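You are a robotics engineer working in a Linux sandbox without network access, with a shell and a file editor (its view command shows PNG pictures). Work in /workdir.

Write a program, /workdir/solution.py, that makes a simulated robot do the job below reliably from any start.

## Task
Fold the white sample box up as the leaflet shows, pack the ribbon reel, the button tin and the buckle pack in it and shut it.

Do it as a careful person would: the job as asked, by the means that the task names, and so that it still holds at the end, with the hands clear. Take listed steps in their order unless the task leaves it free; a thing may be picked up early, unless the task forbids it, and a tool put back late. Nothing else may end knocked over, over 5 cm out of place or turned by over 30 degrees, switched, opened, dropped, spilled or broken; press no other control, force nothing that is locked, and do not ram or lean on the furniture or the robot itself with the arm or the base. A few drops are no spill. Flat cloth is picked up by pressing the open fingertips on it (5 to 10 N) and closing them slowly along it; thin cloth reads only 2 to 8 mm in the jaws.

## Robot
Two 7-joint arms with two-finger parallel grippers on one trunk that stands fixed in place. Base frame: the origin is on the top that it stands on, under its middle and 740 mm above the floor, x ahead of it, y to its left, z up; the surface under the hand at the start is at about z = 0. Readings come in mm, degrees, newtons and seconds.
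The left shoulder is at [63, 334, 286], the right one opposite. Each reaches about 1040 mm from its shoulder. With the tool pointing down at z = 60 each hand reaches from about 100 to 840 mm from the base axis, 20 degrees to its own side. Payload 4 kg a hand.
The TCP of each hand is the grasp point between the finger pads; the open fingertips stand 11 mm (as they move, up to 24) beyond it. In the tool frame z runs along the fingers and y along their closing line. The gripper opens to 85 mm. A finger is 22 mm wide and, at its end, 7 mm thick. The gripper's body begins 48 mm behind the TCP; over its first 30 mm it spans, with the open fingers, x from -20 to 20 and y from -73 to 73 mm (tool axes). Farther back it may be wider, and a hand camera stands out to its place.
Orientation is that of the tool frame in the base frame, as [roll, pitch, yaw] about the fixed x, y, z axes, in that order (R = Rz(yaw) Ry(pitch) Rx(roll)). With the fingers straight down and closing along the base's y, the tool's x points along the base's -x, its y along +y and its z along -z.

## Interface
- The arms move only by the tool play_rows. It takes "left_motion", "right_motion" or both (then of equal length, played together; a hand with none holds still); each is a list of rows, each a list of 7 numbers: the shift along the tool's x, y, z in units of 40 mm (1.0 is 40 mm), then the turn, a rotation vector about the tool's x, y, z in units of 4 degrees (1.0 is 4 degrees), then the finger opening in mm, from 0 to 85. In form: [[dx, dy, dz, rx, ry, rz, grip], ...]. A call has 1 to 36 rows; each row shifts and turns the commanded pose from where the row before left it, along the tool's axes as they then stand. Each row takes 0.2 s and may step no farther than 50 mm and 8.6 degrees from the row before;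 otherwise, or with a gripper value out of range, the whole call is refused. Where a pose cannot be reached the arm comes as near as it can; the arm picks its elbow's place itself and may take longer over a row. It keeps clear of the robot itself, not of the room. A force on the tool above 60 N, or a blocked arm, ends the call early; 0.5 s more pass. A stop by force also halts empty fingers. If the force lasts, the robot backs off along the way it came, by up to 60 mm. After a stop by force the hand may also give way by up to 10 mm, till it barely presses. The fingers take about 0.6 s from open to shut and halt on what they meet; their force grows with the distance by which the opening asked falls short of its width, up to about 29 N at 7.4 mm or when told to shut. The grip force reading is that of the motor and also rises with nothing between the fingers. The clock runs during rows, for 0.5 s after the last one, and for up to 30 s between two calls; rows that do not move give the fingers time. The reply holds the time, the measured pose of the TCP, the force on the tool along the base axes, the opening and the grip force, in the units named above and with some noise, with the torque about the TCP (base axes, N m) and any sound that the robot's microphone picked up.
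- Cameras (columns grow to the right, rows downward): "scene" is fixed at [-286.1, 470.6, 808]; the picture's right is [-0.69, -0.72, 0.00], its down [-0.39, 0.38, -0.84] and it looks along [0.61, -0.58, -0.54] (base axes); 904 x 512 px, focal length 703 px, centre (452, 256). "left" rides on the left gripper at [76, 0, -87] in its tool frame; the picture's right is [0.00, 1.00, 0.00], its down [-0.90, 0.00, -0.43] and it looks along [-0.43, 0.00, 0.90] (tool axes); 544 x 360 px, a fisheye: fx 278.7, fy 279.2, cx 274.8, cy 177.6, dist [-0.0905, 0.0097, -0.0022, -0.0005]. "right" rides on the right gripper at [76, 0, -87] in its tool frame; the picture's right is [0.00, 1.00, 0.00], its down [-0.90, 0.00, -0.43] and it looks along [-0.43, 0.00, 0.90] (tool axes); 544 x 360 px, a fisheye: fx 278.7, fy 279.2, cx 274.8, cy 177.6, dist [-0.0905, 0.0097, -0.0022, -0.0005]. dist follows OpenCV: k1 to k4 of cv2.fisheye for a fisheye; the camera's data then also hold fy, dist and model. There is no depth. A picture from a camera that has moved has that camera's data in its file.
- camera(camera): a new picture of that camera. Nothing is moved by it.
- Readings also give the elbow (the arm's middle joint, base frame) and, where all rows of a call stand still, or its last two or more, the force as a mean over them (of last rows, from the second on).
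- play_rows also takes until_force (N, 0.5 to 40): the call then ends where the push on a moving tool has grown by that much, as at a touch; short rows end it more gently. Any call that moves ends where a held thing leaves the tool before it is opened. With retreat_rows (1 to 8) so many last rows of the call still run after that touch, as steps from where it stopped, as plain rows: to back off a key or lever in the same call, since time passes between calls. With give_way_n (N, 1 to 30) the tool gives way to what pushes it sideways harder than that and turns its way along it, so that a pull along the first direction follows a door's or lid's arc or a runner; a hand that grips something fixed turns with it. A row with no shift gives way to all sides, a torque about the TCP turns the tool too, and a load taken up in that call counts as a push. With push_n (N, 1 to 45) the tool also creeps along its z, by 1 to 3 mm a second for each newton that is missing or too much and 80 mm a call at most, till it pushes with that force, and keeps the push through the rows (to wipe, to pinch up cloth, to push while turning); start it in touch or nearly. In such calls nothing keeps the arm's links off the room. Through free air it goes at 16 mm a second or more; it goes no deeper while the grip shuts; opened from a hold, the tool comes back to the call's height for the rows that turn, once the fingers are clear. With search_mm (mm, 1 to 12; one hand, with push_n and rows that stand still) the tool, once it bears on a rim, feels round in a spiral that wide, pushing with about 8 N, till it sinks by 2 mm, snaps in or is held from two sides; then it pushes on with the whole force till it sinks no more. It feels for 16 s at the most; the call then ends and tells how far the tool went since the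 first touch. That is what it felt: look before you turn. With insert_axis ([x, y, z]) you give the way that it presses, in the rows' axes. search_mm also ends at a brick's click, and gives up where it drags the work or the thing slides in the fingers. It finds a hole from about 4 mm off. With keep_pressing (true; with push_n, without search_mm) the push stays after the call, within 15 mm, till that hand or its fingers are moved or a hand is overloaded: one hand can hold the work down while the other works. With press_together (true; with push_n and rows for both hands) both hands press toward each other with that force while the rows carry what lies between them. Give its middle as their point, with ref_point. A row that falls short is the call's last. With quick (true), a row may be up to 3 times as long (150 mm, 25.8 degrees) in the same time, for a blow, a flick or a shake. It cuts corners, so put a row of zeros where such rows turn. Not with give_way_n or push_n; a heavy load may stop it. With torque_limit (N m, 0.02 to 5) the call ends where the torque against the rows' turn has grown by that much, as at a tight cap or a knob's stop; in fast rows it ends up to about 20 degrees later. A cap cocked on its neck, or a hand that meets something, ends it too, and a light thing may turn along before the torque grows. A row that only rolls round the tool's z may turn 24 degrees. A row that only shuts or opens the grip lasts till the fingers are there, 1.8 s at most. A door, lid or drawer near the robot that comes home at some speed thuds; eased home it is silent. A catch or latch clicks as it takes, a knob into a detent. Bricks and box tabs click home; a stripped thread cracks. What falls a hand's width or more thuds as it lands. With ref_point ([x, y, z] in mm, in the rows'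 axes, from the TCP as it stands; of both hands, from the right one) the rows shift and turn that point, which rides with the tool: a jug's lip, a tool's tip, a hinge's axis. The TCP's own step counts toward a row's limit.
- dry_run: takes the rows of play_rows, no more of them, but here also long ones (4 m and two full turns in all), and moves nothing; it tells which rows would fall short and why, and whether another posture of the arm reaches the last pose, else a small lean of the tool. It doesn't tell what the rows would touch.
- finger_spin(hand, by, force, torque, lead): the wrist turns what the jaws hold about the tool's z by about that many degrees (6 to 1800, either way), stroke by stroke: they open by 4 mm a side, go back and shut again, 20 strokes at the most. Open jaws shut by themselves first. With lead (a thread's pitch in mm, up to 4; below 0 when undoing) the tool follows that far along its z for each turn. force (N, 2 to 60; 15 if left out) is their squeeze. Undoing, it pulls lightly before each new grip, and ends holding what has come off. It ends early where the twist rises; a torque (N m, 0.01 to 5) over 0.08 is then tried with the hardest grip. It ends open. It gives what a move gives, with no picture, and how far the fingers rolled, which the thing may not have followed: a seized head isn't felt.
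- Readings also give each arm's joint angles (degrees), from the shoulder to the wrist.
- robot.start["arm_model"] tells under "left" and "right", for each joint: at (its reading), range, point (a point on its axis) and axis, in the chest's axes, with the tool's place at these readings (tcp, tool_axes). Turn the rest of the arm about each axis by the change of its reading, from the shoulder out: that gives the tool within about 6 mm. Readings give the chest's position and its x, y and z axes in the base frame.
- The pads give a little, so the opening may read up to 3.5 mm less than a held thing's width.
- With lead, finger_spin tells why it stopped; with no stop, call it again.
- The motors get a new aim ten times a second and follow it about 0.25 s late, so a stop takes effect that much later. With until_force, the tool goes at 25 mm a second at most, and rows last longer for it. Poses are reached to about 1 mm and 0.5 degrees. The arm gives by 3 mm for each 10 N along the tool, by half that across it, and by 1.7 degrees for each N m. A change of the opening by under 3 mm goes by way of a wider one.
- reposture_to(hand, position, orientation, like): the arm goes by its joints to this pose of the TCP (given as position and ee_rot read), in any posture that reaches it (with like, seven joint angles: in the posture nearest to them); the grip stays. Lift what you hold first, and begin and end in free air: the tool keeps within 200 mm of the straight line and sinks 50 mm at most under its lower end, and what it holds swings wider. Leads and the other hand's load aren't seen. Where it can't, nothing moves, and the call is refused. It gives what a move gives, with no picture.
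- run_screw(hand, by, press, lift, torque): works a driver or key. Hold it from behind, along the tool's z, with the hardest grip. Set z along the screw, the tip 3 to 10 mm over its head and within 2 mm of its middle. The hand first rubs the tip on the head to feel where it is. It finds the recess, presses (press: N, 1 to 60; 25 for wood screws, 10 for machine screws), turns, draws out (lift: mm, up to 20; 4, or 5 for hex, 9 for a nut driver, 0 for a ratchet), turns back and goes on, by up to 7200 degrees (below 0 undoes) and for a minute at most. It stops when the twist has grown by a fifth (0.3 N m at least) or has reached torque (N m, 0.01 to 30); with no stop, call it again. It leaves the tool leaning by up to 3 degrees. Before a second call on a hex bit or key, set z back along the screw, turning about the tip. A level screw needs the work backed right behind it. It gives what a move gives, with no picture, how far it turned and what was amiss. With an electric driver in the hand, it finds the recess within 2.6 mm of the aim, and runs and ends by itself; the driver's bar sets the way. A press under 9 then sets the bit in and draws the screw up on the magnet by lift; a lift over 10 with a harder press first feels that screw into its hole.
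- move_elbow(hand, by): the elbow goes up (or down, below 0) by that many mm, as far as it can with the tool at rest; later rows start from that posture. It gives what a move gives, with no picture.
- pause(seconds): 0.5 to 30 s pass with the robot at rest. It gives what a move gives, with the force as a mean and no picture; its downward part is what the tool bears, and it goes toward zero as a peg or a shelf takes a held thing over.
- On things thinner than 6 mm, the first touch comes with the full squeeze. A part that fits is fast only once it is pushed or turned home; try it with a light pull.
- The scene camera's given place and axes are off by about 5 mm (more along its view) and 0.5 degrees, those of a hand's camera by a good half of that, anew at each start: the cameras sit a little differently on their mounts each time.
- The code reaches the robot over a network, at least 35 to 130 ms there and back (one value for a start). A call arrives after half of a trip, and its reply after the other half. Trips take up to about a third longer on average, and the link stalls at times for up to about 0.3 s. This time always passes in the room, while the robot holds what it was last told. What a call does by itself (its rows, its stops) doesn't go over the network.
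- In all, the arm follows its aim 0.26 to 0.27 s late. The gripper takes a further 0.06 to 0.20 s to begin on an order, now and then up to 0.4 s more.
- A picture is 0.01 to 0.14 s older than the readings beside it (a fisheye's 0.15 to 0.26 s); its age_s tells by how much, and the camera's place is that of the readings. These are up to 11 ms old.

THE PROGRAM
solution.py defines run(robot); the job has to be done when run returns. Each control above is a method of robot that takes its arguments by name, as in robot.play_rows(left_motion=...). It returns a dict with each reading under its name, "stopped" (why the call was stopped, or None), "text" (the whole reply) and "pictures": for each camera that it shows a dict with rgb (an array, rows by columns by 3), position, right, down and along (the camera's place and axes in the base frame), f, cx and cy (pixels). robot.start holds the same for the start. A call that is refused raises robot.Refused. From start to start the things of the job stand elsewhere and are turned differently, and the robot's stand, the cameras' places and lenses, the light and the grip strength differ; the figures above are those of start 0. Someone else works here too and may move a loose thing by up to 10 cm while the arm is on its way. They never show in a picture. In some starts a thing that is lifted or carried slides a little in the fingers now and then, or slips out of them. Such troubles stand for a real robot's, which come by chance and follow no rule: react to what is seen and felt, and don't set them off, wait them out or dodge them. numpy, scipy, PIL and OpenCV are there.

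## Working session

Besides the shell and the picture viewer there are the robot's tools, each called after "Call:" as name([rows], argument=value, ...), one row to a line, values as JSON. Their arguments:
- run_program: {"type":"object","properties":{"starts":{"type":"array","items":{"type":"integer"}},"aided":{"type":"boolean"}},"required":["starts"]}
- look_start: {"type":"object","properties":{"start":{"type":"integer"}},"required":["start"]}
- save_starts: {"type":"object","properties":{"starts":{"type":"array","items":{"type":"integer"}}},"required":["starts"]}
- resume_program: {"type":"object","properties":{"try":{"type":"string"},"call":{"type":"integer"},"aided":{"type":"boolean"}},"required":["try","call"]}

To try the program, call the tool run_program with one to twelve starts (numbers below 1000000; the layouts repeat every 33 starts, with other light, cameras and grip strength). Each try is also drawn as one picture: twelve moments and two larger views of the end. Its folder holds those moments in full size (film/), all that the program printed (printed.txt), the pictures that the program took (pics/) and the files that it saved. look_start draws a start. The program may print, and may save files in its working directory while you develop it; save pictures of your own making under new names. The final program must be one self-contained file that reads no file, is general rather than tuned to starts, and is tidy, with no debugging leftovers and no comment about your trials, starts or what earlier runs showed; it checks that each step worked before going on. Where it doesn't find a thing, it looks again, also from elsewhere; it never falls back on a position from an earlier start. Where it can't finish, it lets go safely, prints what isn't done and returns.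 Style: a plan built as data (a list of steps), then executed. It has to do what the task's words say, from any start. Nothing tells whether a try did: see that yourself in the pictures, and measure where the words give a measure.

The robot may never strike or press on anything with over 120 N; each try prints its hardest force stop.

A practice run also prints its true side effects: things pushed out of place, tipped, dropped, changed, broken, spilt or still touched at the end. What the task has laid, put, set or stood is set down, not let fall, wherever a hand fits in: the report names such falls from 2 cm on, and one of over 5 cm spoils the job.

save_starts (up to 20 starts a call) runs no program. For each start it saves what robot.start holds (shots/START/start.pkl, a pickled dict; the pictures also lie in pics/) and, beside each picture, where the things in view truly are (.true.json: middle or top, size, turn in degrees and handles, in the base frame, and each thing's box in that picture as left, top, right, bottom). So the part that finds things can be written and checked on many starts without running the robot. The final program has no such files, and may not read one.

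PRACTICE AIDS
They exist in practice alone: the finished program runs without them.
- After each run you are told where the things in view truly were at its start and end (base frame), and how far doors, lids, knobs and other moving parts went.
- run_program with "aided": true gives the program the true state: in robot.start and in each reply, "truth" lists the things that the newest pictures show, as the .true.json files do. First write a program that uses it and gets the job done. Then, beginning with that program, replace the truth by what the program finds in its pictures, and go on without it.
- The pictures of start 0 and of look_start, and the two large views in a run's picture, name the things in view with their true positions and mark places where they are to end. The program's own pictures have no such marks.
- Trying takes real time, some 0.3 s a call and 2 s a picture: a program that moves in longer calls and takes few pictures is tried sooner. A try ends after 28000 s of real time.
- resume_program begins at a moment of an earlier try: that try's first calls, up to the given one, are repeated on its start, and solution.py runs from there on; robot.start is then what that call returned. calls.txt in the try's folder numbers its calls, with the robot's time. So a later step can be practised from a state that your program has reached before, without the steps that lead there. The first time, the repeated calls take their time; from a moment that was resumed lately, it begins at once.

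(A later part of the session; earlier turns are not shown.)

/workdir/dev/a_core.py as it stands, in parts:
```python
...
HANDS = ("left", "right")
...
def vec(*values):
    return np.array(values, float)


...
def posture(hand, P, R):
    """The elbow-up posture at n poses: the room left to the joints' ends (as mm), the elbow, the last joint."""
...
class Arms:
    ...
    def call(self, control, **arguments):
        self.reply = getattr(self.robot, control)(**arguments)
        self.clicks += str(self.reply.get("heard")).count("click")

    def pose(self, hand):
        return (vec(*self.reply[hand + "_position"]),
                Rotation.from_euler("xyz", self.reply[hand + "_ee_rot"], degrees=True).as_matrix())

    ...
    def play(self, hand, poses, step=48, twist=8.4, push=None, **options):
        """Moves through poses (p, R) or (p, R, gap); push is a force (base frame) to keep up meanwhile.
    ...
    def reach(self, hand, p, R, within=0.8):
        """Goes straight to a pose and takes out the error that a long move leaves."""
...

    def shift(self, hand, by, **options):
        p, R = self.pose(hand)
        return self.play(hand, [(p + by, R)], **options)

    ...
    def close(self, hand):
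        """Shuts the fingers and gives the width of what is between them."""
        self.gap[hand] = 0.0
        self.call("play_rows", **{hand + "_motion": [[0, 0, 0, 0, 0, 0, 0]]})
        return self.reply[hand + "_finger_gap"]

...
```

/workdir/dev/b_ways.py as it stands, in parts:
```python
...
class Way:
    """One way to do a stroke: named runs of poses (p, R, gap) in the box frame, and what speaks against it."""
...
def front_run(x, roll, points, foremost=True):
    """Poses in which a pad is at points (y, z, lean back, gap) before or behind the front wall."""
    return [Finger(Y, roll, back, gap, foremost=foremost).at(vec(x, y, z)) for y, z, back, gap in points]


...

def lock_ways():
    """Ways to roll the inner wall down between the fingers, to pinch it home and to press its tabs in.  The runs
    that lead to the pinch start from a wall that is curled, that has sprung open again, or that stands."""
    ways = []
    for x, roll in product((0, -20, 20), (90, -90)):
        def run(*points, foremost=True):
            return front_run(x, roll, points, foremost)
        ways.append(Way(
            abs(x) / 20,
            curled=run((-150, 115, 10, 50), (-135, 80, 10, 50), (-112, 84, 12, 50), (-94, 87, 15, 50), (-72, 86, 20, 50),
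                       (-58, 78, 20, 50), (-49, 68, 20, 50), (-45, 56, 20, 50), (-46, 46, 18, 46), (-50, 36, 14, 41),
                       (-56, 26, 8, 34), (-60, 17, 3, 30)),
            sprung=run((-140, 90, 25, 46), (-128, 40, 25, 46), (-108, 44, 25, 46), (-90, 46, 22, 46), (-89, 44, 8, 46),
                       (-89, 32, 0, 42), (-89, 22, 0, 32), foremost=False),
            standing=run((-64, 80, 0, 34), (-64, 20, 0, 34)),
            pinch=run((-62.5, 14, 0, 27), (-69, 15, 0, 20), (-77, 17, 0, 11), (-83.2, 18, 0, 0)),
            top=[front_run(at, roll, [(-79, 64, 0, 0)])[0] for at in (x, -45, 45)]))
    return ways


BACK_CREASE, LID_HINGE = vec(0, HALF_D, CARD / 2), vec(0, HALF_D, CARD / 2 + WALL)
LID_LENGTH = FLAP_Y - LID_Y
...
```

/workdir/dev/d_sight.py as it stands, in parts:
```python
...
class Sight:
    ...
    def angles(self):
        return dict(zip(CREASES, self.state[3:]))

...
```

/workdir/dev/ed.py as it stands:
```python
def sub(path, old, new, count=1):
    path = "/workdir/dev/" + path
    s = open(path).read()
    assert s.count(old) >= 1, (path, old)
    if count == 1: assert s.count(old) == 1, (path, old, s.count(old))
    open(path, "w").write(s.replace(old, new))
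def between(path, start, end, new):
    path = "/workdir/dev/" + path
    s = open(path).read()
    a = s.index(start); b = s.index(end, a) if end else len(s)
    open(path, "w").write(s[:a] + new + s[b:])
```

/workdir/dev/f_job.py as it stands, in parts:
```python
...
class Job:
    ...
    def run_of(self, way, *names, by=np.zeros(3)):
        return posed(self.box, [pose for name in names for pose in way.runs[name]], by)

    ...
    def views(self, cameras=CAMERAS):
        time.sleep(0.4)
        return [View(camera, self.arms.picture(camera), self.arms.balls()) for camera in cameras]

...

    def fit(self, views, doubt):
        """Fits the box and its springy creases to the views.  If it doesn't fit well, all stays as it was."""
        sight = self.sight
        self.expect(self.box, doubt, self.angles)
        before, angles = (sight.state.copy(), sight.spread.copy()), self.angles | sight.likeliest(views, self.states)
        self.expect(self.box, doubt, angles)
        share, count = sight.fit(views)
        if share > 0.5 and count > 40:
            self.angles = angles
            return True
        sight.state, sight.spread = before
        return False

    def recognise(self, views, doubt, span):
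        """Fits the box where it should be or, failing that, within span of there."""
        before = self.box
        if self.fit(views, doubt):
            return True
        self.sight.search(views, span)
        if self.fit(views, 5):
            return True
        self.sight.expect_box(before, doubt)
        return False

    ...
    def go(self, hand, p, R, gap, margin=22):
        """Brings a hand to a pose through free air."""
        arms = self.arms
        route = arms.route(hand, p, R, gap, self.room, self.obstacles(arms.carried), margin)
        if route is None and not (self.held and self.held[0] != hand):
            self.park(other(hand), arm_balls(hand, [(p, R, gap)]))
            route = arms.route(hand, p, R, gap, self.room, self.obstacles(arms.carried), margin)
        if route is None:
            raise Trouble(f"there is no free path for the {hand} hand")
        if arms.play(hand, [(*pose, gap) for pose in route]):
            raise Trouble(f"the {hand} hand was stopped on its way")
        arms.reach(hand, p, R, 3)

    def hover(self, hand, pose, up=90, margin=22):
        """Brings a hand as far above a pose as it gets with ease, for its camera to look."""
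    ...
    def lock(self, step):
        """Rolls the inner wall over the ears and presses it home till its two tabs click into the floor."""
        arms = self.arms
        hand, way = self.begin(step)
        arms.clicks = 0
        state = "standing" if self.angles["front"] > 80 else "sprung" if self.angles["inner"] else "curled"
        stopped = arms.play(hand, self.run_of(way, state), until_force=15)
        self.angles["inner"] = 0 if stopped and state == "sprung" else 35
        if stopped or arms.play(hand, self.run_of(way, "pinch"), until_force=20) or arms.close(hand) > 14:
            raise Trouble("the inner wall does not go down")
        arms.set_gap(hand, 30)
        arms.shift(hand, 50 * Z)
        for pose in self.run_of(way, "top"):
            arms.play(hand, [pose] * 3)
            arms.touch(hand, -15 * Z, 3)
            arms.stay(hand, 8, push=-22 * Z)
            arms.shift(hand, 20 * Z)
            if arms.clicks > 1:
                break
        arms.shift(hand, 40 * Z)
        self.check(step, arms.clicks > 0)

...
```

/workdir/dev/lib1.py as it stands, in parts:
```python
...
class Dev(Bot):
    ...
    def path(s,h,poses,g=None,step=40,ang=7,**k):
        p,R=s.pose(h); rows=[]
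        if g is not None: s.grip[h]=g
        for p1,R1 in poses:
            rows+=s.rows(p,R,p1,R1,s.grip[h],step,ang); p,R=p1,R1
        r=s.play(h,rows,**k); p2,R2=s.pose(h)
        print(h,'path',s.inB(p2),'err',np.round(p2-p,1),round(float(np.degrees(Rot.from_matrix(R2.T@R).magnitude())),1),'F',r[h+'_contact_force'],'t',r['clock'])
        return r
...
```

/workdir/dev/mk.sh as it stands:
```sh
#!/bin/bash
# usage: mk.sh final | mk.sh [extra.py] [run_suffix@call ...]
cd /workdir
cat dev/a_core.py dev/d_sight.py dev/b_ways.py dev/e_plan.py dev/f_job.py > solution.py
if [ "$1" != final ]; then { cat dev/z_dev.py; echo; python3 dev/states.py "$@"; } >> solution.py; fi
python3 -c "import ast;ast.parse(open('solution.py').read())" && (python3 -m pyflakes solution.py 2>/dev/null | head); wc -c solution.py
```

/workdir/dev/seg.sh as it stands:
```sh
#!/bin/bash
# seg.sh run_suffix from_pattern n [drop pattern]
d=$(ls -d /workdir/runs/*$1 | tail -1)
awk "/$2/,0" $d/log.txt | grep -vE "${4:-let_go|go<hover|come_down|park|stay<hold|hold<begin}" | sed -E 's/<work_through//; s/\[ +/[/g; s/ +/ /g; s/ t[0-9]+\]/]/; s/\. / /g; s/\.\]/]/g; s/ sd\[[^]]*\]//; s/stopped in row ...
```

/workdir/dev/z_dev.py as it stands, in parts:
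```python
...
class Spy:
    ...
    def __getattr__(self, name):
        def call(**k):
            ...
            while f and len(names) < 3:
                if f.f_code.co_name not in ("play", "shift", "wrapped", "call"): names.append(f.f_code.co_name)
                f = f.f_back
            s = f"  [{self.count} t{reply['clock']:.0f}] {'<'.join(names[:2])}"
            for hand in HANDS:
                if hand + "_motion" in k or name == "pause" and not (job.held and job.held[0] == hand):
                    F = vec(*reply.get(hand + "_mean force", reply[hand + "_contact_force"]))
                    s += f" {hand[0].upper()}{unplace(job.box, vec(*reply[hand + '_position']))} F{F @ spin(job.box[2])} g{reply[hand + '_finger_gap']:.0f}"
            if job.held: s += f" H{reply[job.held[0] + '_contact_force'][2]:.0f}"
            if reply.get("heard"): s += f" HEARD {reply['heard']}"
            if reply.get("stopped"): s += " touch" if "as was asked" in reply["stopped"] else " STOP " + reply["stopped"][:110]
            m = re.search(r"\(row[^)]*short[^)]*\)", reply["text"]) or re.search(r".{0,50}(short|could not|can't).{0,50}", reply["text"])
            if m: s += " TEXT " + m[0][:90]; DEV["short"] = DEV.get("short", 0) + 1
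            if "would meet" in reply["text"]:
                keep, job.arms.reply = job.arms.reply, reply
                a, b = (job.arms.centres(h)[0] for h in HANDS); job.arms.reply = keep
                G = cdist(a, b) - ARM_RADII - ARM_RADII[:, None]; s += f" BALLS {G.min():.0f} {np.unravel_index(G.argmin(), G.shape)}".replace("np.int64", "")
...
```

```bash
cd /workdir/dev; cat > /tmp/p1.py <<'E'
import sys; sys.path.insert(0,'/workdir/dev')
from ed import *
between('b_ways.py','def lock_ways','BACK_CREASE, LID_HINGE','''def lock_ways():
    """Ways to roll the inner wall down between the fingers, to pinch it home by its very edge and to press its
    tabs in.  The runs that lead to the pinch start from a wall that is curled, that has sprung open again, or that stands."""
    ways = []
    for x, roll in product((0, -20, 20), (90, -90)):
        def run(*points, foremost=True):
            return front_run(x, roll, points, foremost)
        ways.append(Way(
            abs(x) / 20,
            curled=run((-150, 115, 10, 50), (-135, 80, 10, 50), (-112, 84, 12, 50), (-94, 87, 15, 50), (-72, 86, 20, 50),
                       (-58, 78, 20, 50), (-49, 68, 20, 50), (-45, 56, 20, 50), (-46, 46, 18, 46), (-49, 36, 14, 42)),
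            sprung=run((-140, 90, 25, 46), (-128, 40, 25, 46), (-108, 44, 25, 46), (-90, 46, 22, 46), (-89, 44, 8, 46),
                       (-89, 32, 4, 42), foremost=False),
            standing=run((-51, 80, 4, 42), (-49, 36, 4, 42)),
            down=run((-51, 24, 9, 39), (-53, 13, 5, 36), (-53, 2, 2, 36)),
            pinch=run(*[(gap - 89.5, 3, 2, gap) for gap in (30, 24, 18, 12)], (-80, 3, 2, 0)),
            top=[front_run(at, roll, [(-79, 64, 0, 0)])[0] for at in (x, -45, 45)]))
    return ways


''')
sub('f_job.py','''        stopped = arms.play(hand, self.run_of(way, state), until_force=15)
        self.angles["inner"] = 0 if stopped and state == "sprung" else 35
        if stopped or arms.play(hand, self.run_of(way, "pinch"), until_force=20) or arms.close(hand) > 14:
''','''        stopped = arms.play(hand, self.run_of(way, state, "down"), until_force=28)
        self.angles["inner"] = 0 if stopped and state == "sprung" else 35
        if stopped or arms.play(hand, self.run_of(way, "pinch"), step=4) or arms.close(hand) > 14:
''')
sub('f_job.py','''    def fit(self, views, doubt):
        """Fits the box and its springy creases to the views.  If it doesn't fit well, all stays as it was."""''','''    def fit(self, views, doubt, enough=0.5):
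        """Fits the box and its springy creases to the views.  If it doesn't fit well, all stays as it was."""''')
sub('f_job.py','if share > 0.5 and count > 40:','if share > enough and count > 40:')
sub('f_job.py','''        if self.fit(views, 5):
            return True
        self.sight.expect_box''','''        if self.fit(views, 5, 0.35 if np.linalg.norm((self.box - before) * vec(1, 1, 3)) < 5 else 0.5):
            return True
        self.sight.expect_box''')
sub('a_core.py','''    def shift(self, hand, by, **options):''','''    def raise_elbow(self, hand):
        """Brings the elbow back to where the plans take it to be."""
        highest = posture(hand, *(part[None] for part in self.pose(hand)))[1][0]
        if np.linalg.norm(highest - self.reply[hand + "_elbow"]) > 60:
            self.call("move_elbow", hand=hand, by=400)

    def shift(self, hand, by, **options):''')
sub('f_job.py','''        arms.reach(hand, p, R, 3)

''','''        arms.raise_elbow(hand)
        arms.reach(hand, p, R, 3)

''')
sub('z_dev.py','''            if job.held: s += f" H''','''            off = [round(np.linalg.norm(posture(h, vec(*reply[h + '_position'])[None], Rotation.from_euler('xyz', reply[h + '_ee_rot'], degrees=True).as_matrix()[None])[1][0] - reply[h + '_elbow'])) for h in HANDS]
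            if max(off) > 60 or name == "move_elbow": s += f" E{off[0]}/{off[1]}"
            if job.held: s += f" H''')
E
python3 /tmp/p1.py; cd ..; dev/mk.sh
```

```text
101002 solution.py
```

Call:
run_program(starts=[35,36,42,43], aided=true)

```text
start 35: the program ran to its end; ended at 818 s after 592 calls; force stops 0; side effects: none; picture: runs/063_start35/film.png
truly, at the start (base frame, mm): white sample box middle [184.0, 99.0, 2.0], turned -10.0 degrees; ribbon reel middle [252.0, -173.0, 19.0], turned 81.0 degrees; white sample box inside top [184.0, 101.0, 3.0], turned -10.0 degrees; button tin middle [168.0, -160.0, 18.0], turned 81.0 degrees; buckle pack middle [72.0, -145.0, 18.0], turned 81.0 degrees; white sample box right side middle [305.0, 78.0, 2.0], turned to 0.0 degrees (shut 90.0, open 0.0); white sample box right back ear middle [324.0, 189.0, 2.0], turned to 0.0 degrees (shut 90.0, open 0.0); white sample box right front ear middle [285.0, -32.0, 2.0], turned to -0.0 degrees (shut 90.0, open 0.0); white sample box right lid wing middle [333.0, 299.0, 2.0], turned to 0.0 degrees (shut 90.0, open 0.0); white sample box back wall middle [203.0, 210.0, 2.0], turned to -0.0 degrees (shut 90.0, open 0.0); white sample box front wall middle [165.0, -11.0, 2.0], turned to -0.0 degrees (shut 90.0, open 0.0); white sample box wall top middle [160.0, -40.0, 2.0], turned to -0.0 degrees (shut 90.0, open 0.0)
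truly, at the end (base frame, mm): white sample box middle [246.0, 342.0, 2.0], turned 168.0 degrees; white sample box inside top [246.0, 340.0, 3.0], turned 168.0 degrees; white sample box back wall middle [228.0, 257.0, 27.0], turned to 89.7 degrees (shut 90.0, open 0.0); white sample box wall top middle [264.0, 424.0, 53.0], turned to 88.0 degrees (shut 90.0, open 0.0); white sample box left lid wing middle [332.0, 321.0, 30.0], turned to 99.4 degrees (shut 90.0, open 0.0); white sample box left side middle [341.0, 322.0, 27.0], turned to 89.5 degrees (shut 90.0, open 0.0); white sample box lid middle [245.0, 337.0, 49.0], turned to 92.6 degrees (shut 90.0, open 0.0); white sample box front wall middle [265.0, 427.0, 27.0], turned to 89.4 degrees (shut 90.0, open 0.0); white sample box inner wall middle [263.0, 420.0, 28.0], turned to 91.2 degrees (shut 90.0, open 0.0); white sample box lid flap middle [262.0, 416.0, 25.0], turned to 87.5 degrees (shut 90.0, open 0.0); white sample box right side middle [152.0, 363.0, 27.0], turned to 89.5 degrees (shut 90.0, open 0.0)
truly, parts that move: white sample box right side turns from 90 (shut) to 0 (open) degrees: 0 at the start, 0 to 160.3 on the way, 89.5 at the end; white sample box right back ear turns from 90 (shut) to 0 (open) degrees: 0 at the start, -76.1 to 144.5 on the way, 89.6 at the end; white sample box right front ear turns from 90 (shut) to 0 (open) degrees: -0 at the start, -76.2 to 148.7 on the way, 89.6 at the end; white sample box right lid wing turns from 90 (shut) to 0 (open) degrees: 0 at the start, 0 to 172 on the way, 98.7 at the end; white sample box back wall turns from 90 (shut) to 0 (open) degrees: -0 at the start, -0.2 to 90.5 on the way, 89.7 at the end; white sample box front wall turns from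 90 (shut) to 0 (open) degrees: -0 at the start, -0 to 90.5 on the way, 89.4 at the end; white sample box wall top turns from 90 (shut) to 0 (open) degrees: -0 at the start, -0 to 96.9 on the way, 88 at the end; white sample box left side turns from 90 (shut) to 0 (open) degrees: 0 at the start, 0 to 160.6 on the way, 89.5 at the end
The box is folded, packed and shut.
calls 592 t818 cpu59 slides 3 maxerr 3.3 short 0; 248:frontl:the inner wall does not go down; 275:frontl:the inner wall does not go down; 503:btp:the button tin slipped from the fingers

start 36: the program ran to its end; ended at 805 s after 583 calls; force stops 0; side effects: none; picture: runs/063_start36/film.png
truly, at the start (base frame, mm): white sample box middle [295.0, 423.0, 2.0], turned 140.0 degrees; ribbon reel middle [529.0, 639.0, 19.0], turned -120.0 degrees; white sample box inside top [294.0, 422.0, 3.0], turned 140.0 degrees; button tin middle [602.0, 596.0, 18.0], turned -120.0 degrees; buckle pack middle [687.0, 546.0, 18.0], turned -120.0 degrees; white sample box inner wall middle [404.0, 552.0, 2.0], turned to -0.0 degrees (shut 90.0, open 0.0); white sample box wall top middle [386.0, 531.0, 2.0], turned to -0.0 degrees (shut 90.0, open 0.0); sample box leaflet middle [533.0, 175.0, 133.0], turned -138.0 degrees; white sample box front wall middle [368.0, 509.0, 2.0], turned to -0.0 degrees (shut 90.0, open 0.0); white sample box left front ear middle [461.0, 430.0, 2.0], turned to -0.0 degrees (shut 90.0, open 0.0); trimmings board middle [611.0, 591.0, 5.0], turned -120.0 degrees; white sample box right front ear middle [274.0, 588.0, 2.0], turned to -0.0 degrees (shut 90.0, open 0.0); white sample box left lid wing middle [237.0, 181.0, 2.0], turned to 0.0 degrees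 (shut 90.0, open 0.0); white sample box left side middle [388.0, 344.0, 2.0], turned to 0.0 degrees (shut 90.0, open 0.0); white sample box left back ear middle [316.0, 259.0, 2.0], turned to 0.0 degrees (shut 90.0, open 0.0); white sample box right side middle [202.0, 502.0, 2.0], turned to 0.0 degrees (shut 90.0, open 0.0)
truly, at the end (base frame, mm): white sample box middle [253.0, 307.0, 2.0], turned -46.0 degrees; ribbon reel middle [222.0, 334.0, 13.0], turned 133.0 degrees; white sample box inside top [254.0, 308.0, 3.0], turned -46.0 degrees; button tin middle [280.0, 268.0, 12.0], turned -122.0 degrees; buckle pack middle [286.0, 335.0, 12.0], turned 43.0 degrees; white sample box wall top middle [192.0, 249.0, 53.0], turned to 88.6 degrees (shut 90.0, open 0.0); white sample box front wall middle [190.0, 247.0, 27.0], turned to 89.4 degrees (shut 90.0, open 0.0); white sample box inner wall middle [195.0, 252.0, 28.0], turned to 90.6 degrees (shut 90.0, open 0.0); white sample box lid flap middle [311.0, 363.0, 186.0], turned to 65.0 degrees (shut 90.0, open 0.0); white sample box right side middle [319.0, 237.0, 27.0], turned to 89.1 degrees (shut 90.0, open 0.0); checked neckerchief middle [228.0, -255.0, 21.0]; white sample box left side middle [186.0, 377.0, 27.0], turned to 89.1 degrees (shut 90.0, open 0.0); white sample box right back ear middle [356.0, 310.0, 27.0], turned to 103.4 degrees (shut 90.0, open 0.0); white sample box left lid wing middle [261.0, 439.0, 101.0], turned to 98.1 degrees (shut 90.0, open 0.0); white sample box lid middle [337.0, 388.0, 102.0], turned to 78.5 degrees (shut 90.0, open 0.0)
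truly, parts that move: white sample box inner wall turns from 90 (shut) to 0 (open) degrees: -0 at the start, -1.6 to 108.7 on the way, 90.6 at the end; white sample box wall top turns from 90 (shut) to 0 (open) degrees: -0 at the start, -0 to 97.7 on the way, 88.6 at the end; white sample box front wall turns from 90 (shut) to 0 (open) degrees: -0 at the start, -0 to 90.7 on the way, 89.4 at the end; white sample box left front ear turns from 90 (shut) to 0 (open) degrees: -0 at the start, -76.3 to 146.9 on the way, 89.6 at the end; white sample box right front ear turns from 90 (shut) to 0 (open) degrees: -0 at the start, -77.3 to 141.5 on the way, 89.6 at the end; white sample box left lid wing turns from 90 (shut) to 0 (open) degrees: 0 at the start, 0 to 168.5 on the way, 98.1 at the end; white sample box left side turns from 90 (shut) to 0 (open) degrees: 0 at the start, 0 to 160.3 on the way, 89.1 at the end; white sample box left back ear turns from 90 (shut) to 0 (open) degrees: 0 at the start, -76.3 to 172 on the way, 103.5 at the end
Stopped: the box is not to be seen as it should be.  Not done: shut: lid.
calls 583 t805 cpu65 slides 2 maxerr 27.9 short 0; 471:lids:the box is not to be seen as it should b; 482:lids:the box is not to be seen as it should b; 502:lids:the box is not to be seen as it should b; 548:lids:the box is not to be seen as it should b; 566:lids:the box is not to be seen as it should b; 579:lids:the box is not to be seen as it should b

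start 42: the program ran to its end; ended at 776 s after 540 calls; force stops 0; side effects: none; picture: runs/063_start42/film.png
truly, at the start (base frame, mm): white sample box middle [162.0, -148.0, 2.0], turned -165.0 degrees; ribbon reel middle [256.0, 178.0, 19.0], turned 105.0 degrees; white sample box inside top [163.0, -149.0, 3.0], turned -165.0 degrees; button tin middle [174.0, 156.0, 18.0], turned 105.0 degrees; buckle pack middle [79.0, 131.0, 18.0], turned 105.0 degrees; sample box leaflet middle [522.0, -162.0, 133.0], turned -110.0 degrees; white sample box left back ear middle [310.0, -223.0, 2.0], turned to 0.0 degrees (shut 90.0, open 0.0); white sample box left side middle [280.0, -115.0, 2.0], turned to 0.0 degrees (shut 90.0, open 0.0); teal t-shirt middle [528.0, 304.0, 36.0]; sample basket middle [520.0, 300.0, 30.0], turned -90.0 degrees; white sample box left lid wing middle [329.0, -332.0, 2.0], turned to 0.0 degrees (shut 90.0, open 0.0); white sample box left front ear middle [250.0, -7.0, 2.0], turned to -0.0 degrees (shut 90.0, open 0.0); white sample box back wall middle [192.0, -256.0, 2.0], turned to -0.0 degrees (shut 90.0, open 0.0); trimmings board middle [164.0, 154.0, 5.0], turned 105.0 degrees; white sample box lid middle [220.0, -359.0, 2.0], turned to 0.0 degrees (shut 90.0, open 0.0); white sample box front wall middle [132.0, -39.0, 2.0], turned to -0.0 degrees (shut 90.0, open 0.0)
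truly, at the end (base frame, mm): white sample box middle [243.0, -296.0, 2.0], turned -2.0 degrees; ribbon reel middle [202.0, -302.0, 13.0], turned 133.0 degrees; white sample box inside top [243.0, -294.0, 3.0], turned -2.0 degrees; button tin middle [283.0, -305.0, 12.0], turned -62.0 degrees; buckle pack middle [129.0, 134.0, 18.0], turned 108.0 degrees; white sample box lid flap middle [249.0, -80.0, 180.0], turned to 69.6 degrees (shut 90.0, open 0.0); white sample box lid middle [248.0, -120.0, 98.0], turned to 11.5 degrees (shut 90.0, open 0.0); white sample box left lid wing middle [159.0, -130.0, 113.0], turned to 98.4 degrees (shut 90.0, open 0.0); trimmings board middle [166.0, 150.0, 5.0], turned 107.0 degrees; white sample box right lid wing middle [337.0, -136.0, 113.0], turned to 97.4 degrees (shut 90.0, open 0.0); white sample box back wall middle [246.0, -190.0, 18.0], turned to 40.1 degrees (shut 90.0, open 0.0); white sample box left back ear middle [177.0, -209.0, 27.0], turned to 85.3 degrees (shut 90.0, open 0.0); white sample box right back ear middle [314.0, -213.0, 27.0], turned to 85.3 degrees (shut 90.0, open 0.0)
truly, parts that move: white sample box left back ear turns from 90 (shut) to 0 (open) degrees: 0 at the start, -78.9 to 143.8 on the way, 85.3 at the end; white sample box left side turns from 90 (shut) to 0 (open) degrees: 0 at the start, 0 to 161.2 on the way, 89.2 at the end; white sample box left lid wing turns from 90 (shut) to 0 (open) degrees: 0 at the start, 0 to 168.4 on the way, 98.4 at the end; white sample box left front ear turns from 90 (shut) to 0 (open) degrees: -0 at the start, -78.8 to 151.6 on the way, 89.6 at the end; white sample box back wall turns from 90 (shut) to 0 (open) degrees: -0 at the start, -0.5 to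 90.5 on the way, 40.1 at the end; white sample box lid turns from 90 (shut) to 0 (open) degrees: 0 at the start, -1.3 to 29.3 on the way, 11.5 at the end; white sample box front wall turns from 90 (shut) to 0 (open) degrees: -0 at the start, -0.1 to 90.2 on the way, 89.4 at the end; white sample box wall top turns from 90 (shut) to 0 (open) degrees: -0 at the start, -0 to 97.4 on the way, 88.7 at the end
Stopped: the buckle pack is not in the fingers.  Not done: pack: buckle pack, shut: lid.
calls 540 t776 cpu93 slides 3 maxerr 8.0 short 0; 465:bpp:the buckle pack is not in the fingers; 480:bpp:the buckle pack is not in the fingers; 493:bpp:the buckle pack is not in the fingers; 507:bpp:the buckle pack is not in the fingers; 521:bpp:the buckle pack is not in the fingers; 536:bpp:the buckle pack is not in the fingers

start 43: the program ran to its end; ended at 1310 s after 889 calls; force stops 0; side effects: none; picture: runs/063_start43/film.png
truly, at the start (base frame, mm): white sample box middle [124.0, 124.0, 2.0], turned 118.0 degrees; ribbon reel middle [327.0, 296.0, 19.0], turned 23.0 degrees; white sample box inside top [122.0, 124.0, 3.0], turned 118.0 degrees; button tin middle [294.0, 375.0, 18.0], turned 23.0 degrees; buckle pack middle [255.0, 465.0, 18.0], turned 23.0 degrees; sample box leaflet middle [380.0, -97.0, 133.0], turned -147.0 degrees; white sample box left front ear middle [280.0, 69.0, 2.0], turned to -0.0 degrees (shut 90.0, open 0.0); trimmings board middle [290.0, 384.0, 5.0], turned 23.0 degrees; white sample box left side middle [181.0, 16.0, 2.0], turned to 0.0 degrees (shut 90.0, open 0.0); white sample box inner wall middle [274.0, 204.0, 2.0], turned to -0.0 degrees (shut 90.0, open 0.0); white sample box wall top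 middle [248.0, 190.0, 2.0], turned to -0.0 degrees (shut 90.0, open 0.0); white sample box front wall middle [223.0, 177.0, 2.0], turned to -0.0 degrees (shut 90.0, open 0.0); white sample box left back ear middle [82.0, -36.0, 2.0], turned to 0.0 degrees (shut 90.0, open 0.0); teal t-shirt middle [659.0, 195.0, 36.0]
truly, at the end (base frame, mm): white sample box inside top [-86.0, -140.0, 3.0], turned 82.0 degrees; white sample box lid middle [-89.0, -140.0, 49.0], turned to 92.2 degrees (shut 90.0, open 0.0); sample box leaflet middle [380.0, -97.0, 133.0], turned -147.0 degrees; white sample box back wall middle [-170.0, -128.0, 27.0], turned to 90.0 degrees (shut 90.0, open 0.0); white sample box left lid wing middle [-100.0, -228.0, 30.0], turned to 99.2 degrees (shut 90.0, open 0.0); white sample box wall top middle [-2.0, -153.0, 52.0], turned to 91.3 degrees (shut 90.0, open 0.0); white sample box right lid wing middle [-74.0, -52.0, 30.0], turned to 98.6 degrees (shut 90.0, open 0.0); white sample box left side middle [-99.0, -236.0, 27.0], turned to 89.5 degrees (shut 90.0, open 0.0); white sample box right side middle [-70.0, -45.0, 27.0], turned to 89.6 degrees (shut 90.0, open 0.0); white sample box inner wall middle [-6.0, -152.0, 27.0], turned to 87.9 degrees (shut 90.0, open 0.0); white sample box lid flap middle [-9.0, -152.0, 25.0], turned to 88.0 degrees (shut 90.0, open 0.0); white sample box front wall middle [2.0, -153.0, 27.0], turned to 89.4 degrees (shut 90.0, open 0.0)
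truly, parts that move: white sample box left front ear turns from 90 (shut) to 0 (open) degrees: -0 at the start, -77 to 145.9 on the way, 89.6 at the end; white sample box left side turns from 90 (shut) to 0 (open) degrees: 0 at the start, 0 to 160.5 on the way, 89.5 at the end; white sample box inner wall turns from 90 (shut) to 0 (open) degrees: -0 at the start, -0 to 108.8 on the way, 87.9 at the end; white sample box wall top turns from 90 (shut) to 0 (open) degrees: -0 at the start, -0 to 96.8 on the way, 91.3 at the end; white sample box front wall turns from 90 (shut) to 0 (open) degrees: -0 at the start, -0 to 90.6 on the way, 89.4 at the end; white sample box left back ear turns from 90 (shut) to 0 (open) degrees: 0 at the start, -76.9 to 146 on the way, 89.7 at the end; white sample box right side turns from 90 (shut) to 0 (open) degrees: 0 at the start, 0 to 160.2 on the way, 89.6 at the end; white sample box back wall turns from 90 (shut) to 0 (open) degrees: -0 at the start, -0.2 to 90.5 on the way, 90 at the end
The box is folded, packed and shut.
calls 889 t1310 cpu156 slides 5 maxerr 6.5 short 5; 289:rwf:there is no free path for the right hand; 331:slide:there is no free path for the right hand; 407:lwf:the box is not to be seen as it should b; 451:lids:there is no free path for the left hand; 499:backs:the box is not to be seen as it should b; 526:backs:the box is not to be seen as it should b; 565:rrp:there is no free path for the right hand; 595:rrp:the box is not to be seen as it should b
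```

```bash
cd /workdir; D='let_go|go<hover|come_down|park|stay<hold|hold<begin|reach<|touch<lift|fit@|likeliest|begin<|raise_el'; for r in 36 42 43; do echo "--- $r"; W=140 dev/seg.sh 063_start$r "== lock" 7 "$D"; done; echo --- 35;  W=140 dev/seg.sh 063_start35 "== lock" 24 "$D"; grep -h -B1 raise_elbow runs/063_start35/log.txt | sed -E 's/ +/ /g' | cut -c1-120 | head -20
```

```text
--- 36
== lock: front at call 221, box [252.4 303 -45.3]
 [227] lock R[20.2 -70.3 25.2] F[0.1 2.4 1.9] g37 E88/44 H36 | inner=48 top=98 front=90 lfe=90 rfe=90 rs=90
 [228] lock R[20.1 -83.5 27.6] F[1.2 -3.5 4.8] g11 E87/47 H36 | inner=109 top=70
 [229] close<lock R[20.1 -83.9 27.5] F[0.1 -2.2 3.6] g9 E87/45 H36 | top=71
 [230] set_gap<lock R[19.8 -81.8 26.8] F[0.2 -1.1 1.6] g30 E87/46 H36 | inner=102 top=77
 [231] lock R[19.6 -81.9 77.1] F[-0.1 -0.4 0.6] g30 E87/46 H38 | 
 [232] lock R[20.9 -79.2 87.8] F[0.1 -0.1 0.3] g0 E87/43 H36 | 
--- 42
== lock: front at call 232, box [261.1 -478.5 377 ]
 [238] lock R[3.9 -71.5 25.9] F[-0 2.3 1.3] g36 H27 | lfe=90 front=90 top=97 inner=49 rfe=90
 [239] lock R[1.3 -85.2 27.2] F[4.2 -4.2 1.5] g9 H27 | top=71 inner=109
 [240] close<lock R[1.3 -85.2 27.2] F[3.4 -3.9 1.6] g9 H26 | 
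 [241] set_gap<lock R[1.3 -85.4 27.4] F[0.3 0.1 -0.5] g31 H28 | top=76 inner=103
 [242] lock R[0.1 -82.5 75.3] F[-0.2 0.2 -0.6] g31 H27 | 
 [243] lock R[0.1 -79.9 88.2] F[-0.3 0.1 0.1] g0 H27 | 
--- 43
== lock: front at call 259, box [-194.3 37.6 314.2]
 [265] lock R[22.7 -71 24.7] F[2.1 2 7 ] g37 H38 | lfe=90 inner=52 top=97 front=88 rs=90 rfe=90
 [266] lock R[20.5 -81.4 26.9] F[3.2 2.7 6 ] g15 H38 | inner=102 top=71
 [267] close<lock R[20.6 -83.4 26.9] F[3.5 0.5 7.5] g11 H38 | inner=109 top=70
 [268] set_gap<lock R[20.6 -83.9 26.8] F[-0.2 0 0.2] g30 H37 | inner=102 top=77
 [269] lock R[19.8 -82 75.1] F[-1.1 0.2 0.1] g30 H38 | 
 [270] lock R[19.7 -79.1 88.1] F[0.2 0.1 0.4] g0 H37 | 
--- 35
== lock: front at call 240, box [208.3 75.6 245.3]
 [246] lock R[-2.4 -70.8 25.1] F[-0.8 1.6 2.9] g37 H38 | rfe=90 front=88 top=97 lfe=90 inner=49
 [247] lock R[-0.9 -80.1 27.1] F[-3.6 3.6 3.6] g19 H37 | top=79 inner=90
 [248] close<lock R[-0.8 -80.2 27.1] F[-4 3.4 2.3] g19 H37 | 
!! lock: Trouble the inner wall does not go down
 [249] set_gap<release R[-0.7 -79.5 26.9] F[-0.2 1.3 -0.1] g40 H37 | top=72 inner=82
 [250] release R[2.6 -80.3 104.7] F[0.3 -0.2 -0.4] g39 H38 | rfe=87 front=51 top=54 lfe=87 inner=49
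== lock: front at call 257, box [208.1 76.6 245.1]
 [273] lock R[-0.3 -71.6 25.7] F[-0.5 -1.6 0.5] g49 H36 | rfe=89 front=79 top=45 lfe=89 inner=81
 [274] lock R[-0.5 -72.2 25.9] F[-1.4 10.6 5.4] g48 H36 | top=42 inner=84
 [275] close<lock R[-0.5 -72.3 26.1] F[-0.5 11.3 3.3] g48 H36 | inner=86
!! lock: Trouble the inner wall does not go down
 [276] set_gap<release R[-0.4 -72.2 25.8] F[0.2 -0.4 -0.5] g68 H37 | front=66 top=44 inner=49
 [277] release R[1.7 -79.7 105.6] F[-0.2 0.6 0.2] g68 H36 | rfe=87 front=51 lfe=87
== lock: front at call 284, box [207.6 76.7 245.2]
 [299] lock R[-1.3 -71.7 24.9] F[-0.7 3.2 1.1] g37 H37 | rfe=89 front=86 top=66 lfe=89 inner=80
 [300] lock R[-0.6 -83.9 27 ] F[-0.6 -2.4 0.6] g10 E50/64 H35 | front=90 top=71 inner=109
 [301] close<lock R[-0.5 -83.9 27 ] F[0.1 -2.4 2.8] g10 E50/64 H36 | 
 [302] set_gap<lock R[-0.7 -82.6 25.9] F[-0 -0.8 1.9] g30 E50/62 H36 | top=76 inner=102
 [303] lock R[-0.3 -81.1 77.2] F[-0.9 -0.1 -0.3] g30 E50/65 H36 | 
 [304] lock R[-0.3 -80.1 87.6] F[0.1 -0.2 0.1] g0 E50/69 H36 | 
 [305] touch<lock R[-0.1 -80.5 78.7] F[0.1 -0.2 0 ] g0 E50/69 H35 HEARD click, click touch | top=81 inner=98
 [306] stay<lock R[-0.7 -80.9 77.5] F[5.7 1.8 19.4] g0 E50/66 H36 | top=88 inner=91
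 [307] lock R[-1.1 -79.7 87.6] F[-0.4 0.4 0.3] g0 E50/67 H36 | 
 [17 t39] go<hover R[-35.4 50.1 122.5] F[-0.2 0.2 0.3] g0 E33/218 | 
 [18 t41] raise_elbow<go E33/69 | 
--
 [105 t154] go<hover R[ -6.3 -61.3 129.4] F[-0.6 -0. -0.5] g0 E7/145 | 
 [106 t156] raise_elbow<go E7/18 | 
--
 [138 t193] go<hover R[150.6 -83.2 176.8] F[-0.5 0.2 1.1] g0 E26/82 H38 | 
 [139 t194] raise_elbow<go E26/4 H36 | 
--
 [153 t217] go<hover L[ 95.6 44.4 196.6] F[ 0.2 -1. 0.2] g30 E112/20 | 
 [154 t219] raise_elbow<go E39/14 | 
--
 [204 t281] go<hover R[ 0.1 -180.9 211.1] F[-1. 0.3 -0.6] g60 E59/90 H38 | 
 [205 t282] raise_elbow<go E59/71 H38 | 
--
 [315 t450] go<hover R[-95.2 45.8 196.7] F[-0.3 0.2 -0.1] g30 E7/130 | 
 [316 t452] raise_elbow<go E7/2 | 
--
 [376 t520] go<hover L[-119. 256.6 135.9] F[ 0.1 -0.8 0.5] g60 E75/5 H35 | 
 [377 t522] raise_elbow<go E37/5 H39 | 
```

```bash
cd /workdir; D='let_go|go<hover|come_down|park|stay<hold|hold<begin|reach<|touch<lift|begin<|raise_el'; W=170 dev/seg.sh 063_start36 "== shut" 40 "$D"; echo; W=170 dev/seg.sh 063_start42 "== pack: buckle" 22 "$D"
```

```text
== shut: lid at call 439, box [255.5 309.5 -45.9]
 likeliest {} true {'back': 21, 'lid': 54}
 fit@445 share 0.50 n533 moved[0.7 0.7 0.2] ERR[2.2 2.1 0.3] back:31/21
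 search moved [-3 0 0]
 likeliest {} true {'back': 21, 'lid': 54}
 fit@445 share 0.50 n534 moved[3.6 0.7 0.2] ERR[2.1 2.1 0.3] back:31/21
 likeliest {} true {'back': 21, 'lid': 54}
 fit@454 share 0.51 n602 moved[0.1 0.1 -0.1] ERR[2.3 1.3 0.2] 
 [456] shut L[51.6 70.1 104.7] F[-0 1.4 1.2] g0 H20 | lw=111 lid=110 back=35 rbe=158 rw=112
 [459] shut R[-0.6 -169.1 117.6] F[-0.2 -0.1 0.4] g0 | 
 [460] shut L[52.4 58.6 91.9] F[0.5 0.4 1.3] g0 | lw=109 lbe=168 lid=118 back=38 rbe=168 rw=110
 [461] shut R[0.4 -90.6 89.1] F[-0.1 0.1 -0.4] g0 | 
 [462] shut L[52.6 57.7 88.7] F[-0 1.8 1.7] g0 | lw=106 lid=121 rbe=170 rw=107
 [463] shut L[52.7 56.7 85.8] F[1.1 0.9 3.5] g0 | lid=123 rbe=172 rw=105
 [464] shut L[52.2 56.3 84.1] F[1.2 1.1 5 ] g0 | 
 [465] shut R[1.4 -140.9 109.7] F[-0.3 0.1 -0.5] g0 | lbe=172 back=36
 [466] shut L[52.3 56.3 81.3] F[-0.2 0.2 8.3] g0 | lw=110 lid=126 rw=110
 [467] shut L[52.6 56 79.4] F[-1.4 1.7 16.3] g0 | lw=113 rw=113
 [468] shut L[52.4 54.8 114.1] F[0.1 0.4 0.3] g0 | lw=106 lbe=163 lid=112 back=32 rbe=163 rw=107
 likeliest {'back': 48, 'lid': 56} true {'back': 32, 'lid': 112}
 fit@471 share 0.34 n492 moved[-0.7 -1 0.2] ERR[2.6 2.2 0.4] back:47/32 lid:55/112 flap:90/65 lw:90/106 lbe:90/163 rw:90/107 rbe:90/163
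 search moved [-3 -4 0]
 likeliest {'back': 48, 'lid': 56} true {'back': 32, 'lid': 112}
 fit@471 share 0.34 n491 moved[2.3 3 0.2] ERR[2.6 2.2 0.4] back:47/32 lid:55/112 flap:89/65 lw:90/106 lbe:90/163 rw:90/107 rbe:90/163
!! shut: Trouble the box is not to be seen as it should be
 [472] release L[52.4 55 114 ] F[-0.1 0.3 0.2] g0 | 
 [473] release R[0.9 -140.7 109.9] F[0.7 1 0.8] g0 | 
 likeliest {'back': 40, 'lid': 48} true {'back': 22, 'lid': 77}
 fit@478 share 0.52 n581 moved[1.4 1.1 -0.5] ERR[4.6 4.4 -0.3] front:83/89 back:38/22 lid:48/77 flap:90/65 lw:90/98 rw:90/99 rbe:90/103
== shut: lid at call 478, box [257.6 311.4 -46.3]
 likeliest {'back': 64, 'lid': 72} true {'back': 22, 'lid': 77}
 fit@482 share 0.37 n648 moved[-3.2 -2.9 0.1] ERR[1.4 1.5 -0.2] flap:90/65 lw:90/98 lbe:90/103 rw:90/99 rbe:90/103
 search moved [-6 -6 0]
 likeliest {} true {'back': 22, 'lid': 77}
 fit@482 share 0.44 n665 moved[2.6 3 0 ] ERR[1.2 1.4 -0.2] lid:52/77 flap:89/65 lw:90/98 lbe:90/103 rw:90/99 rbe:90/103
!! shut: Trouble the box is not to be seen as it should be
 [483] release L[147.2 -96.1 299.7] F[-0.1 -0.2 0.1] g0 | 
 [484] release R[0.2 -109.9 175.8] F[0.1 -0.2 -0.1] g0 | 
 likeliest {'back': 48, 'lid': 56} true {'back': 22, 'lid': 77}
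 fit@489 share 0.56 n586 moved[-1.7 -1.5 0 ] ERR[3 2.9 -0.3] back:43/22 lid:55/77 flap:92/65 lw:90/98 rw:90/99 rbe:90/103

== pack: buckle pack at call 455, box [241 -295.5 358.4]
 find buckle pack@459 [77 131 106] score 0.82 true [79.0, 131.0, 18.0] yaw 105.0 tilt 0
 [460] pick_up<pack R[-171.3 424.2 105.9] F[-0.2 -0 0.9] g66 | 
 [464] pick_up<pack R[-173.3 422.8 35.9] F[-0.6 0.4 0 ] g66 | 
 [465] close<pick_up R[-173.3 422.7 35.9] F[0.1 0.1 -0 ] g0 | 
!! pack: Trouble the buckle pack is not in the fingers
 [466] release L[-423.7 419.6 300.5] F[0.1 -0.3 -0.2] g60 | 
 [467] release R[-173.7 424.5 111.6] F[-0.3 -0 0.1] g0 | 
 likeliest {} true {'back': 40, 'lid': 12}
 fit@472 share 0.68 n552 moved[0.3 -1.8 0.2] ERR[-1.7 -1.3 0.6] flap:63/70
== pack: buckle pack at call 472, box [241.3 -297.3 358.6]
 find buckle pack@474 [73 122 108] score 0.44 true [127.0, 139.0, 18.0] yaw 107.0 tilt 0
 [475] pick_up<pack R[-175.5 416 105.5] F[-0.5 -0.4 0.1] g67 E77/27 | 
 [479] pick_up<pack R[-176.5 416.2 35.1] F[-0.8 -0.1 -0.2] g67 E77/28 | 
 [480] close<pick_up R[-176.5 416.3 35.2] F[0.2 -0.1 0.1] g0 E77/28 | 
!! pack: Trouble the buckle pack is not in the fingers
 [481] release L[-541.5 318.4 298.4] F[-0.1 -0.4 -0.3] g60 E77/29 | 
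 [482] release R[-178.2 415.7 110.1] F[1.1 0.3 -0.2] g0 E77/23 | 
 likeliest {} true {'back': 40, 'lid': 12}
 fit@486 share 0.71 n424 moved[0.3 1.9 -0.1] ERR[-1.4 0.6 0.5] flap:63/70
== pack: buckle pack at call 486, box [241.6 -295.4 358.5]
 find buckle pack@488 [73 122 108] score 0.45 true [127.0, 139.0, 18.0] yaw 107.0 tilt 0
```

```bash
cd /workdir; grep -E "^==|^!!|TEXT|STOP" runs/063_start43/log.txt | sed -E 's/\[ +/[/g; s/ +/ /g' | cut -c1-210
```

```text
== slide right [40. 0. 27.] [122.5 125.9 117.9]->[82.5 105.9 117.9] (3)
== fold: right side at call 35, box [89.1 113.2 118.9]
== slide right [96.5 0. 52. ] [91.3 110.5 120.1]->[51.3 90.5 145.1] (6) left [96.5 45. 52. ] [51.3 90.5 145.1]->[-248.7 -49.5 160.1] (16)
== fold: left side at call 103, box [-251.5 -47.7 160.5]
== tuck in: right back ear at call 134, box [-255. -47.1 159.2]
== tuck in: left back ear at call 145, box [-255.1 -47.3 159.1]
== tuck in: right front ear at call 156, box [-255.4 -47.2 159.2]
== slide right [96.5 -45. 52. ] [-253.5 -43.6 158.7]->[-193.5 36.4 313.7] (32)
== tuck in: left front ear at call 201, box [-194.9 37.4 314.1]
== curl: front at call 224, box [-195.6 36.3 314.2]
== lock: front at call 259, box [-194.3 37.6 314.2]
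== fold: right wing at call 277, box [-197.6 34.9 313.9]
!! fold: Trouble there is no free path for the right hand
== fold: right wing at call 297, box [-194.8 37.7 313.8]
== slide right [0. -83.2 52. ] [-195.8 37.6 313.7]->[-195.8 -102.4 403.7] (19) right [-96.5 10.1 49.8] [-195.8 -102.4 403.7]->[-95.8 -142.4 438.7] (8)
!! slide: Trouble there is no free path for the right hand
== slide right [-45. -83.2 52. ] [-194.4 37.5 314.5]->[-194.4 -102.5 404.5] (19) right [-96.5 10.1 49.8] [-194.4 -102.5 404.5]->[-94.4 -142.5 439.5] (8)
== fold: flap at call 369, box [-94.4 -145.1 440.1]
== fold: left wing at call 403, box [-95.1 -143.7 439.9]
!! fold: Trouble the box is not to be seen as it should be
== fold: left wing at call 417, box [-93. -138.7 440.6]
== swing up: lid at call 448, box [-90.1 -139.2 440.4]
!! swing_up: Trouble there is no free path for the left hand
== swing up: lid at call 459, box [-93.6 -139.9 440.2]
== stand up: back at call 483, box [-89.9 -138.5 439.9]
!! stand_up: Trouble the box is not to be seen as it should be
== stand up: back at call 512, box [-93.2 -140.9 439.5]
!! stand_up: Trouble the box is not to be seen as it should be
== stand up: back at call 539, box [-90.6 -137.9 440.2]
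== pack: ribbon reel at call 561, box [-85.5 -139.9 440. ]
!! pack: Trouble there is no free path for the right hand
== pack: ribbon reel at call 578, box [-85.5 -139.9 440. ]
!! pack: Trouble the box is not to be seen as it should be
== pack: ribbon reel at call 609, box [-91.8 -138.4 440.2]
!! pack: Trouble the box is not to be seen as it should be
== pack: ribbon reel at call 634, box [-91.8 -138.4 440.2]
!! pack: Trouble the box is not to be seen as it should be
== pack: ribbon reel at call 661, box [-91.8 -138.4 440.2]
== pack: button tin at call 679, box [-92.2 -140. 440.3]
!! pack: Trouble the box is not to be seen as it should be
== pack: button tin at call 704, box [-94.4 -139. 440.1]
!! pack: Trouble the box is not to be seen as it should be
== pack: button tin at call 725, box [-94.2 -138.9 440.1]
== pack: buckle pack at call 744, box [-93.1 -138.5 440.2]
 [756 t1131] go<hover L[6.1 -35.2 148.8] F[-0.9 -0.1 -1.2] g75 E120/3 TEXT (row 21: the arm would meet the robot's body; short by 9.0 mm and 0.0 degrees) BALLS 89 ((22), (30)) elbow off [120, 3] | 
 [764 t1138] reach<pack L[0.7 37.6 65.1] F[0.3 -0.6 0.1] g75 TEXT (row 1: the arm would meet the robot's body; short by 18.0 mm and 0.0 degrees) BALLS 104 ((22), (29)) elbow off [20, 3] | 
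 [765 t1139] reach<pack L[0.5 37.7 65.3] F[0.6 0.2 -0.1] g75 TEXT (row 1: the arm would meet the robot's body; short by 17.0 mm and 0.0 degrees) BALLS 105 ((22), (29)) elbow off [19, 3] | 
 [766 t1140] reach<pack L[0.6 37.7 65.3] F[0.7 0.1 -0.8] g75 TEXT (row 1: the arm would meet the robot's body; short by 18.0 mm and 0.0 degrees) BALLS 105 ((22), (29)) elbow off [19, 3] | 
!! pack: Trouble the left hand does not reach its pose
 [767 t1141] touch<release L[0.5 37.7 65.3] F[0.8 -0.1 -0.2] g75 TEXT (row 1: the arm would meet the robot's body; short by 5.0 mm and 0.0 degrees) BALLS 105 ((22), (29)) elbow off [19, 3] | 
== pack: buckle pack at call 775, box [-92.4 -139.2 440.2]
!! pack: Moved 
== pack: buckle pack at call 784, box [-92.9 -139.5 440.1]
== shut: lid at call 802, box [-93.6 -140.7 440.1]
!! shut: Trouble the box is not to be seen as it should be
== shut: lid at call 831, box [-86. -140.8 440.2]
!! shut: Trouble the card is not felt where it should be
== shut: lid at call 851, box [-85.8 -139.1 440. ]
```

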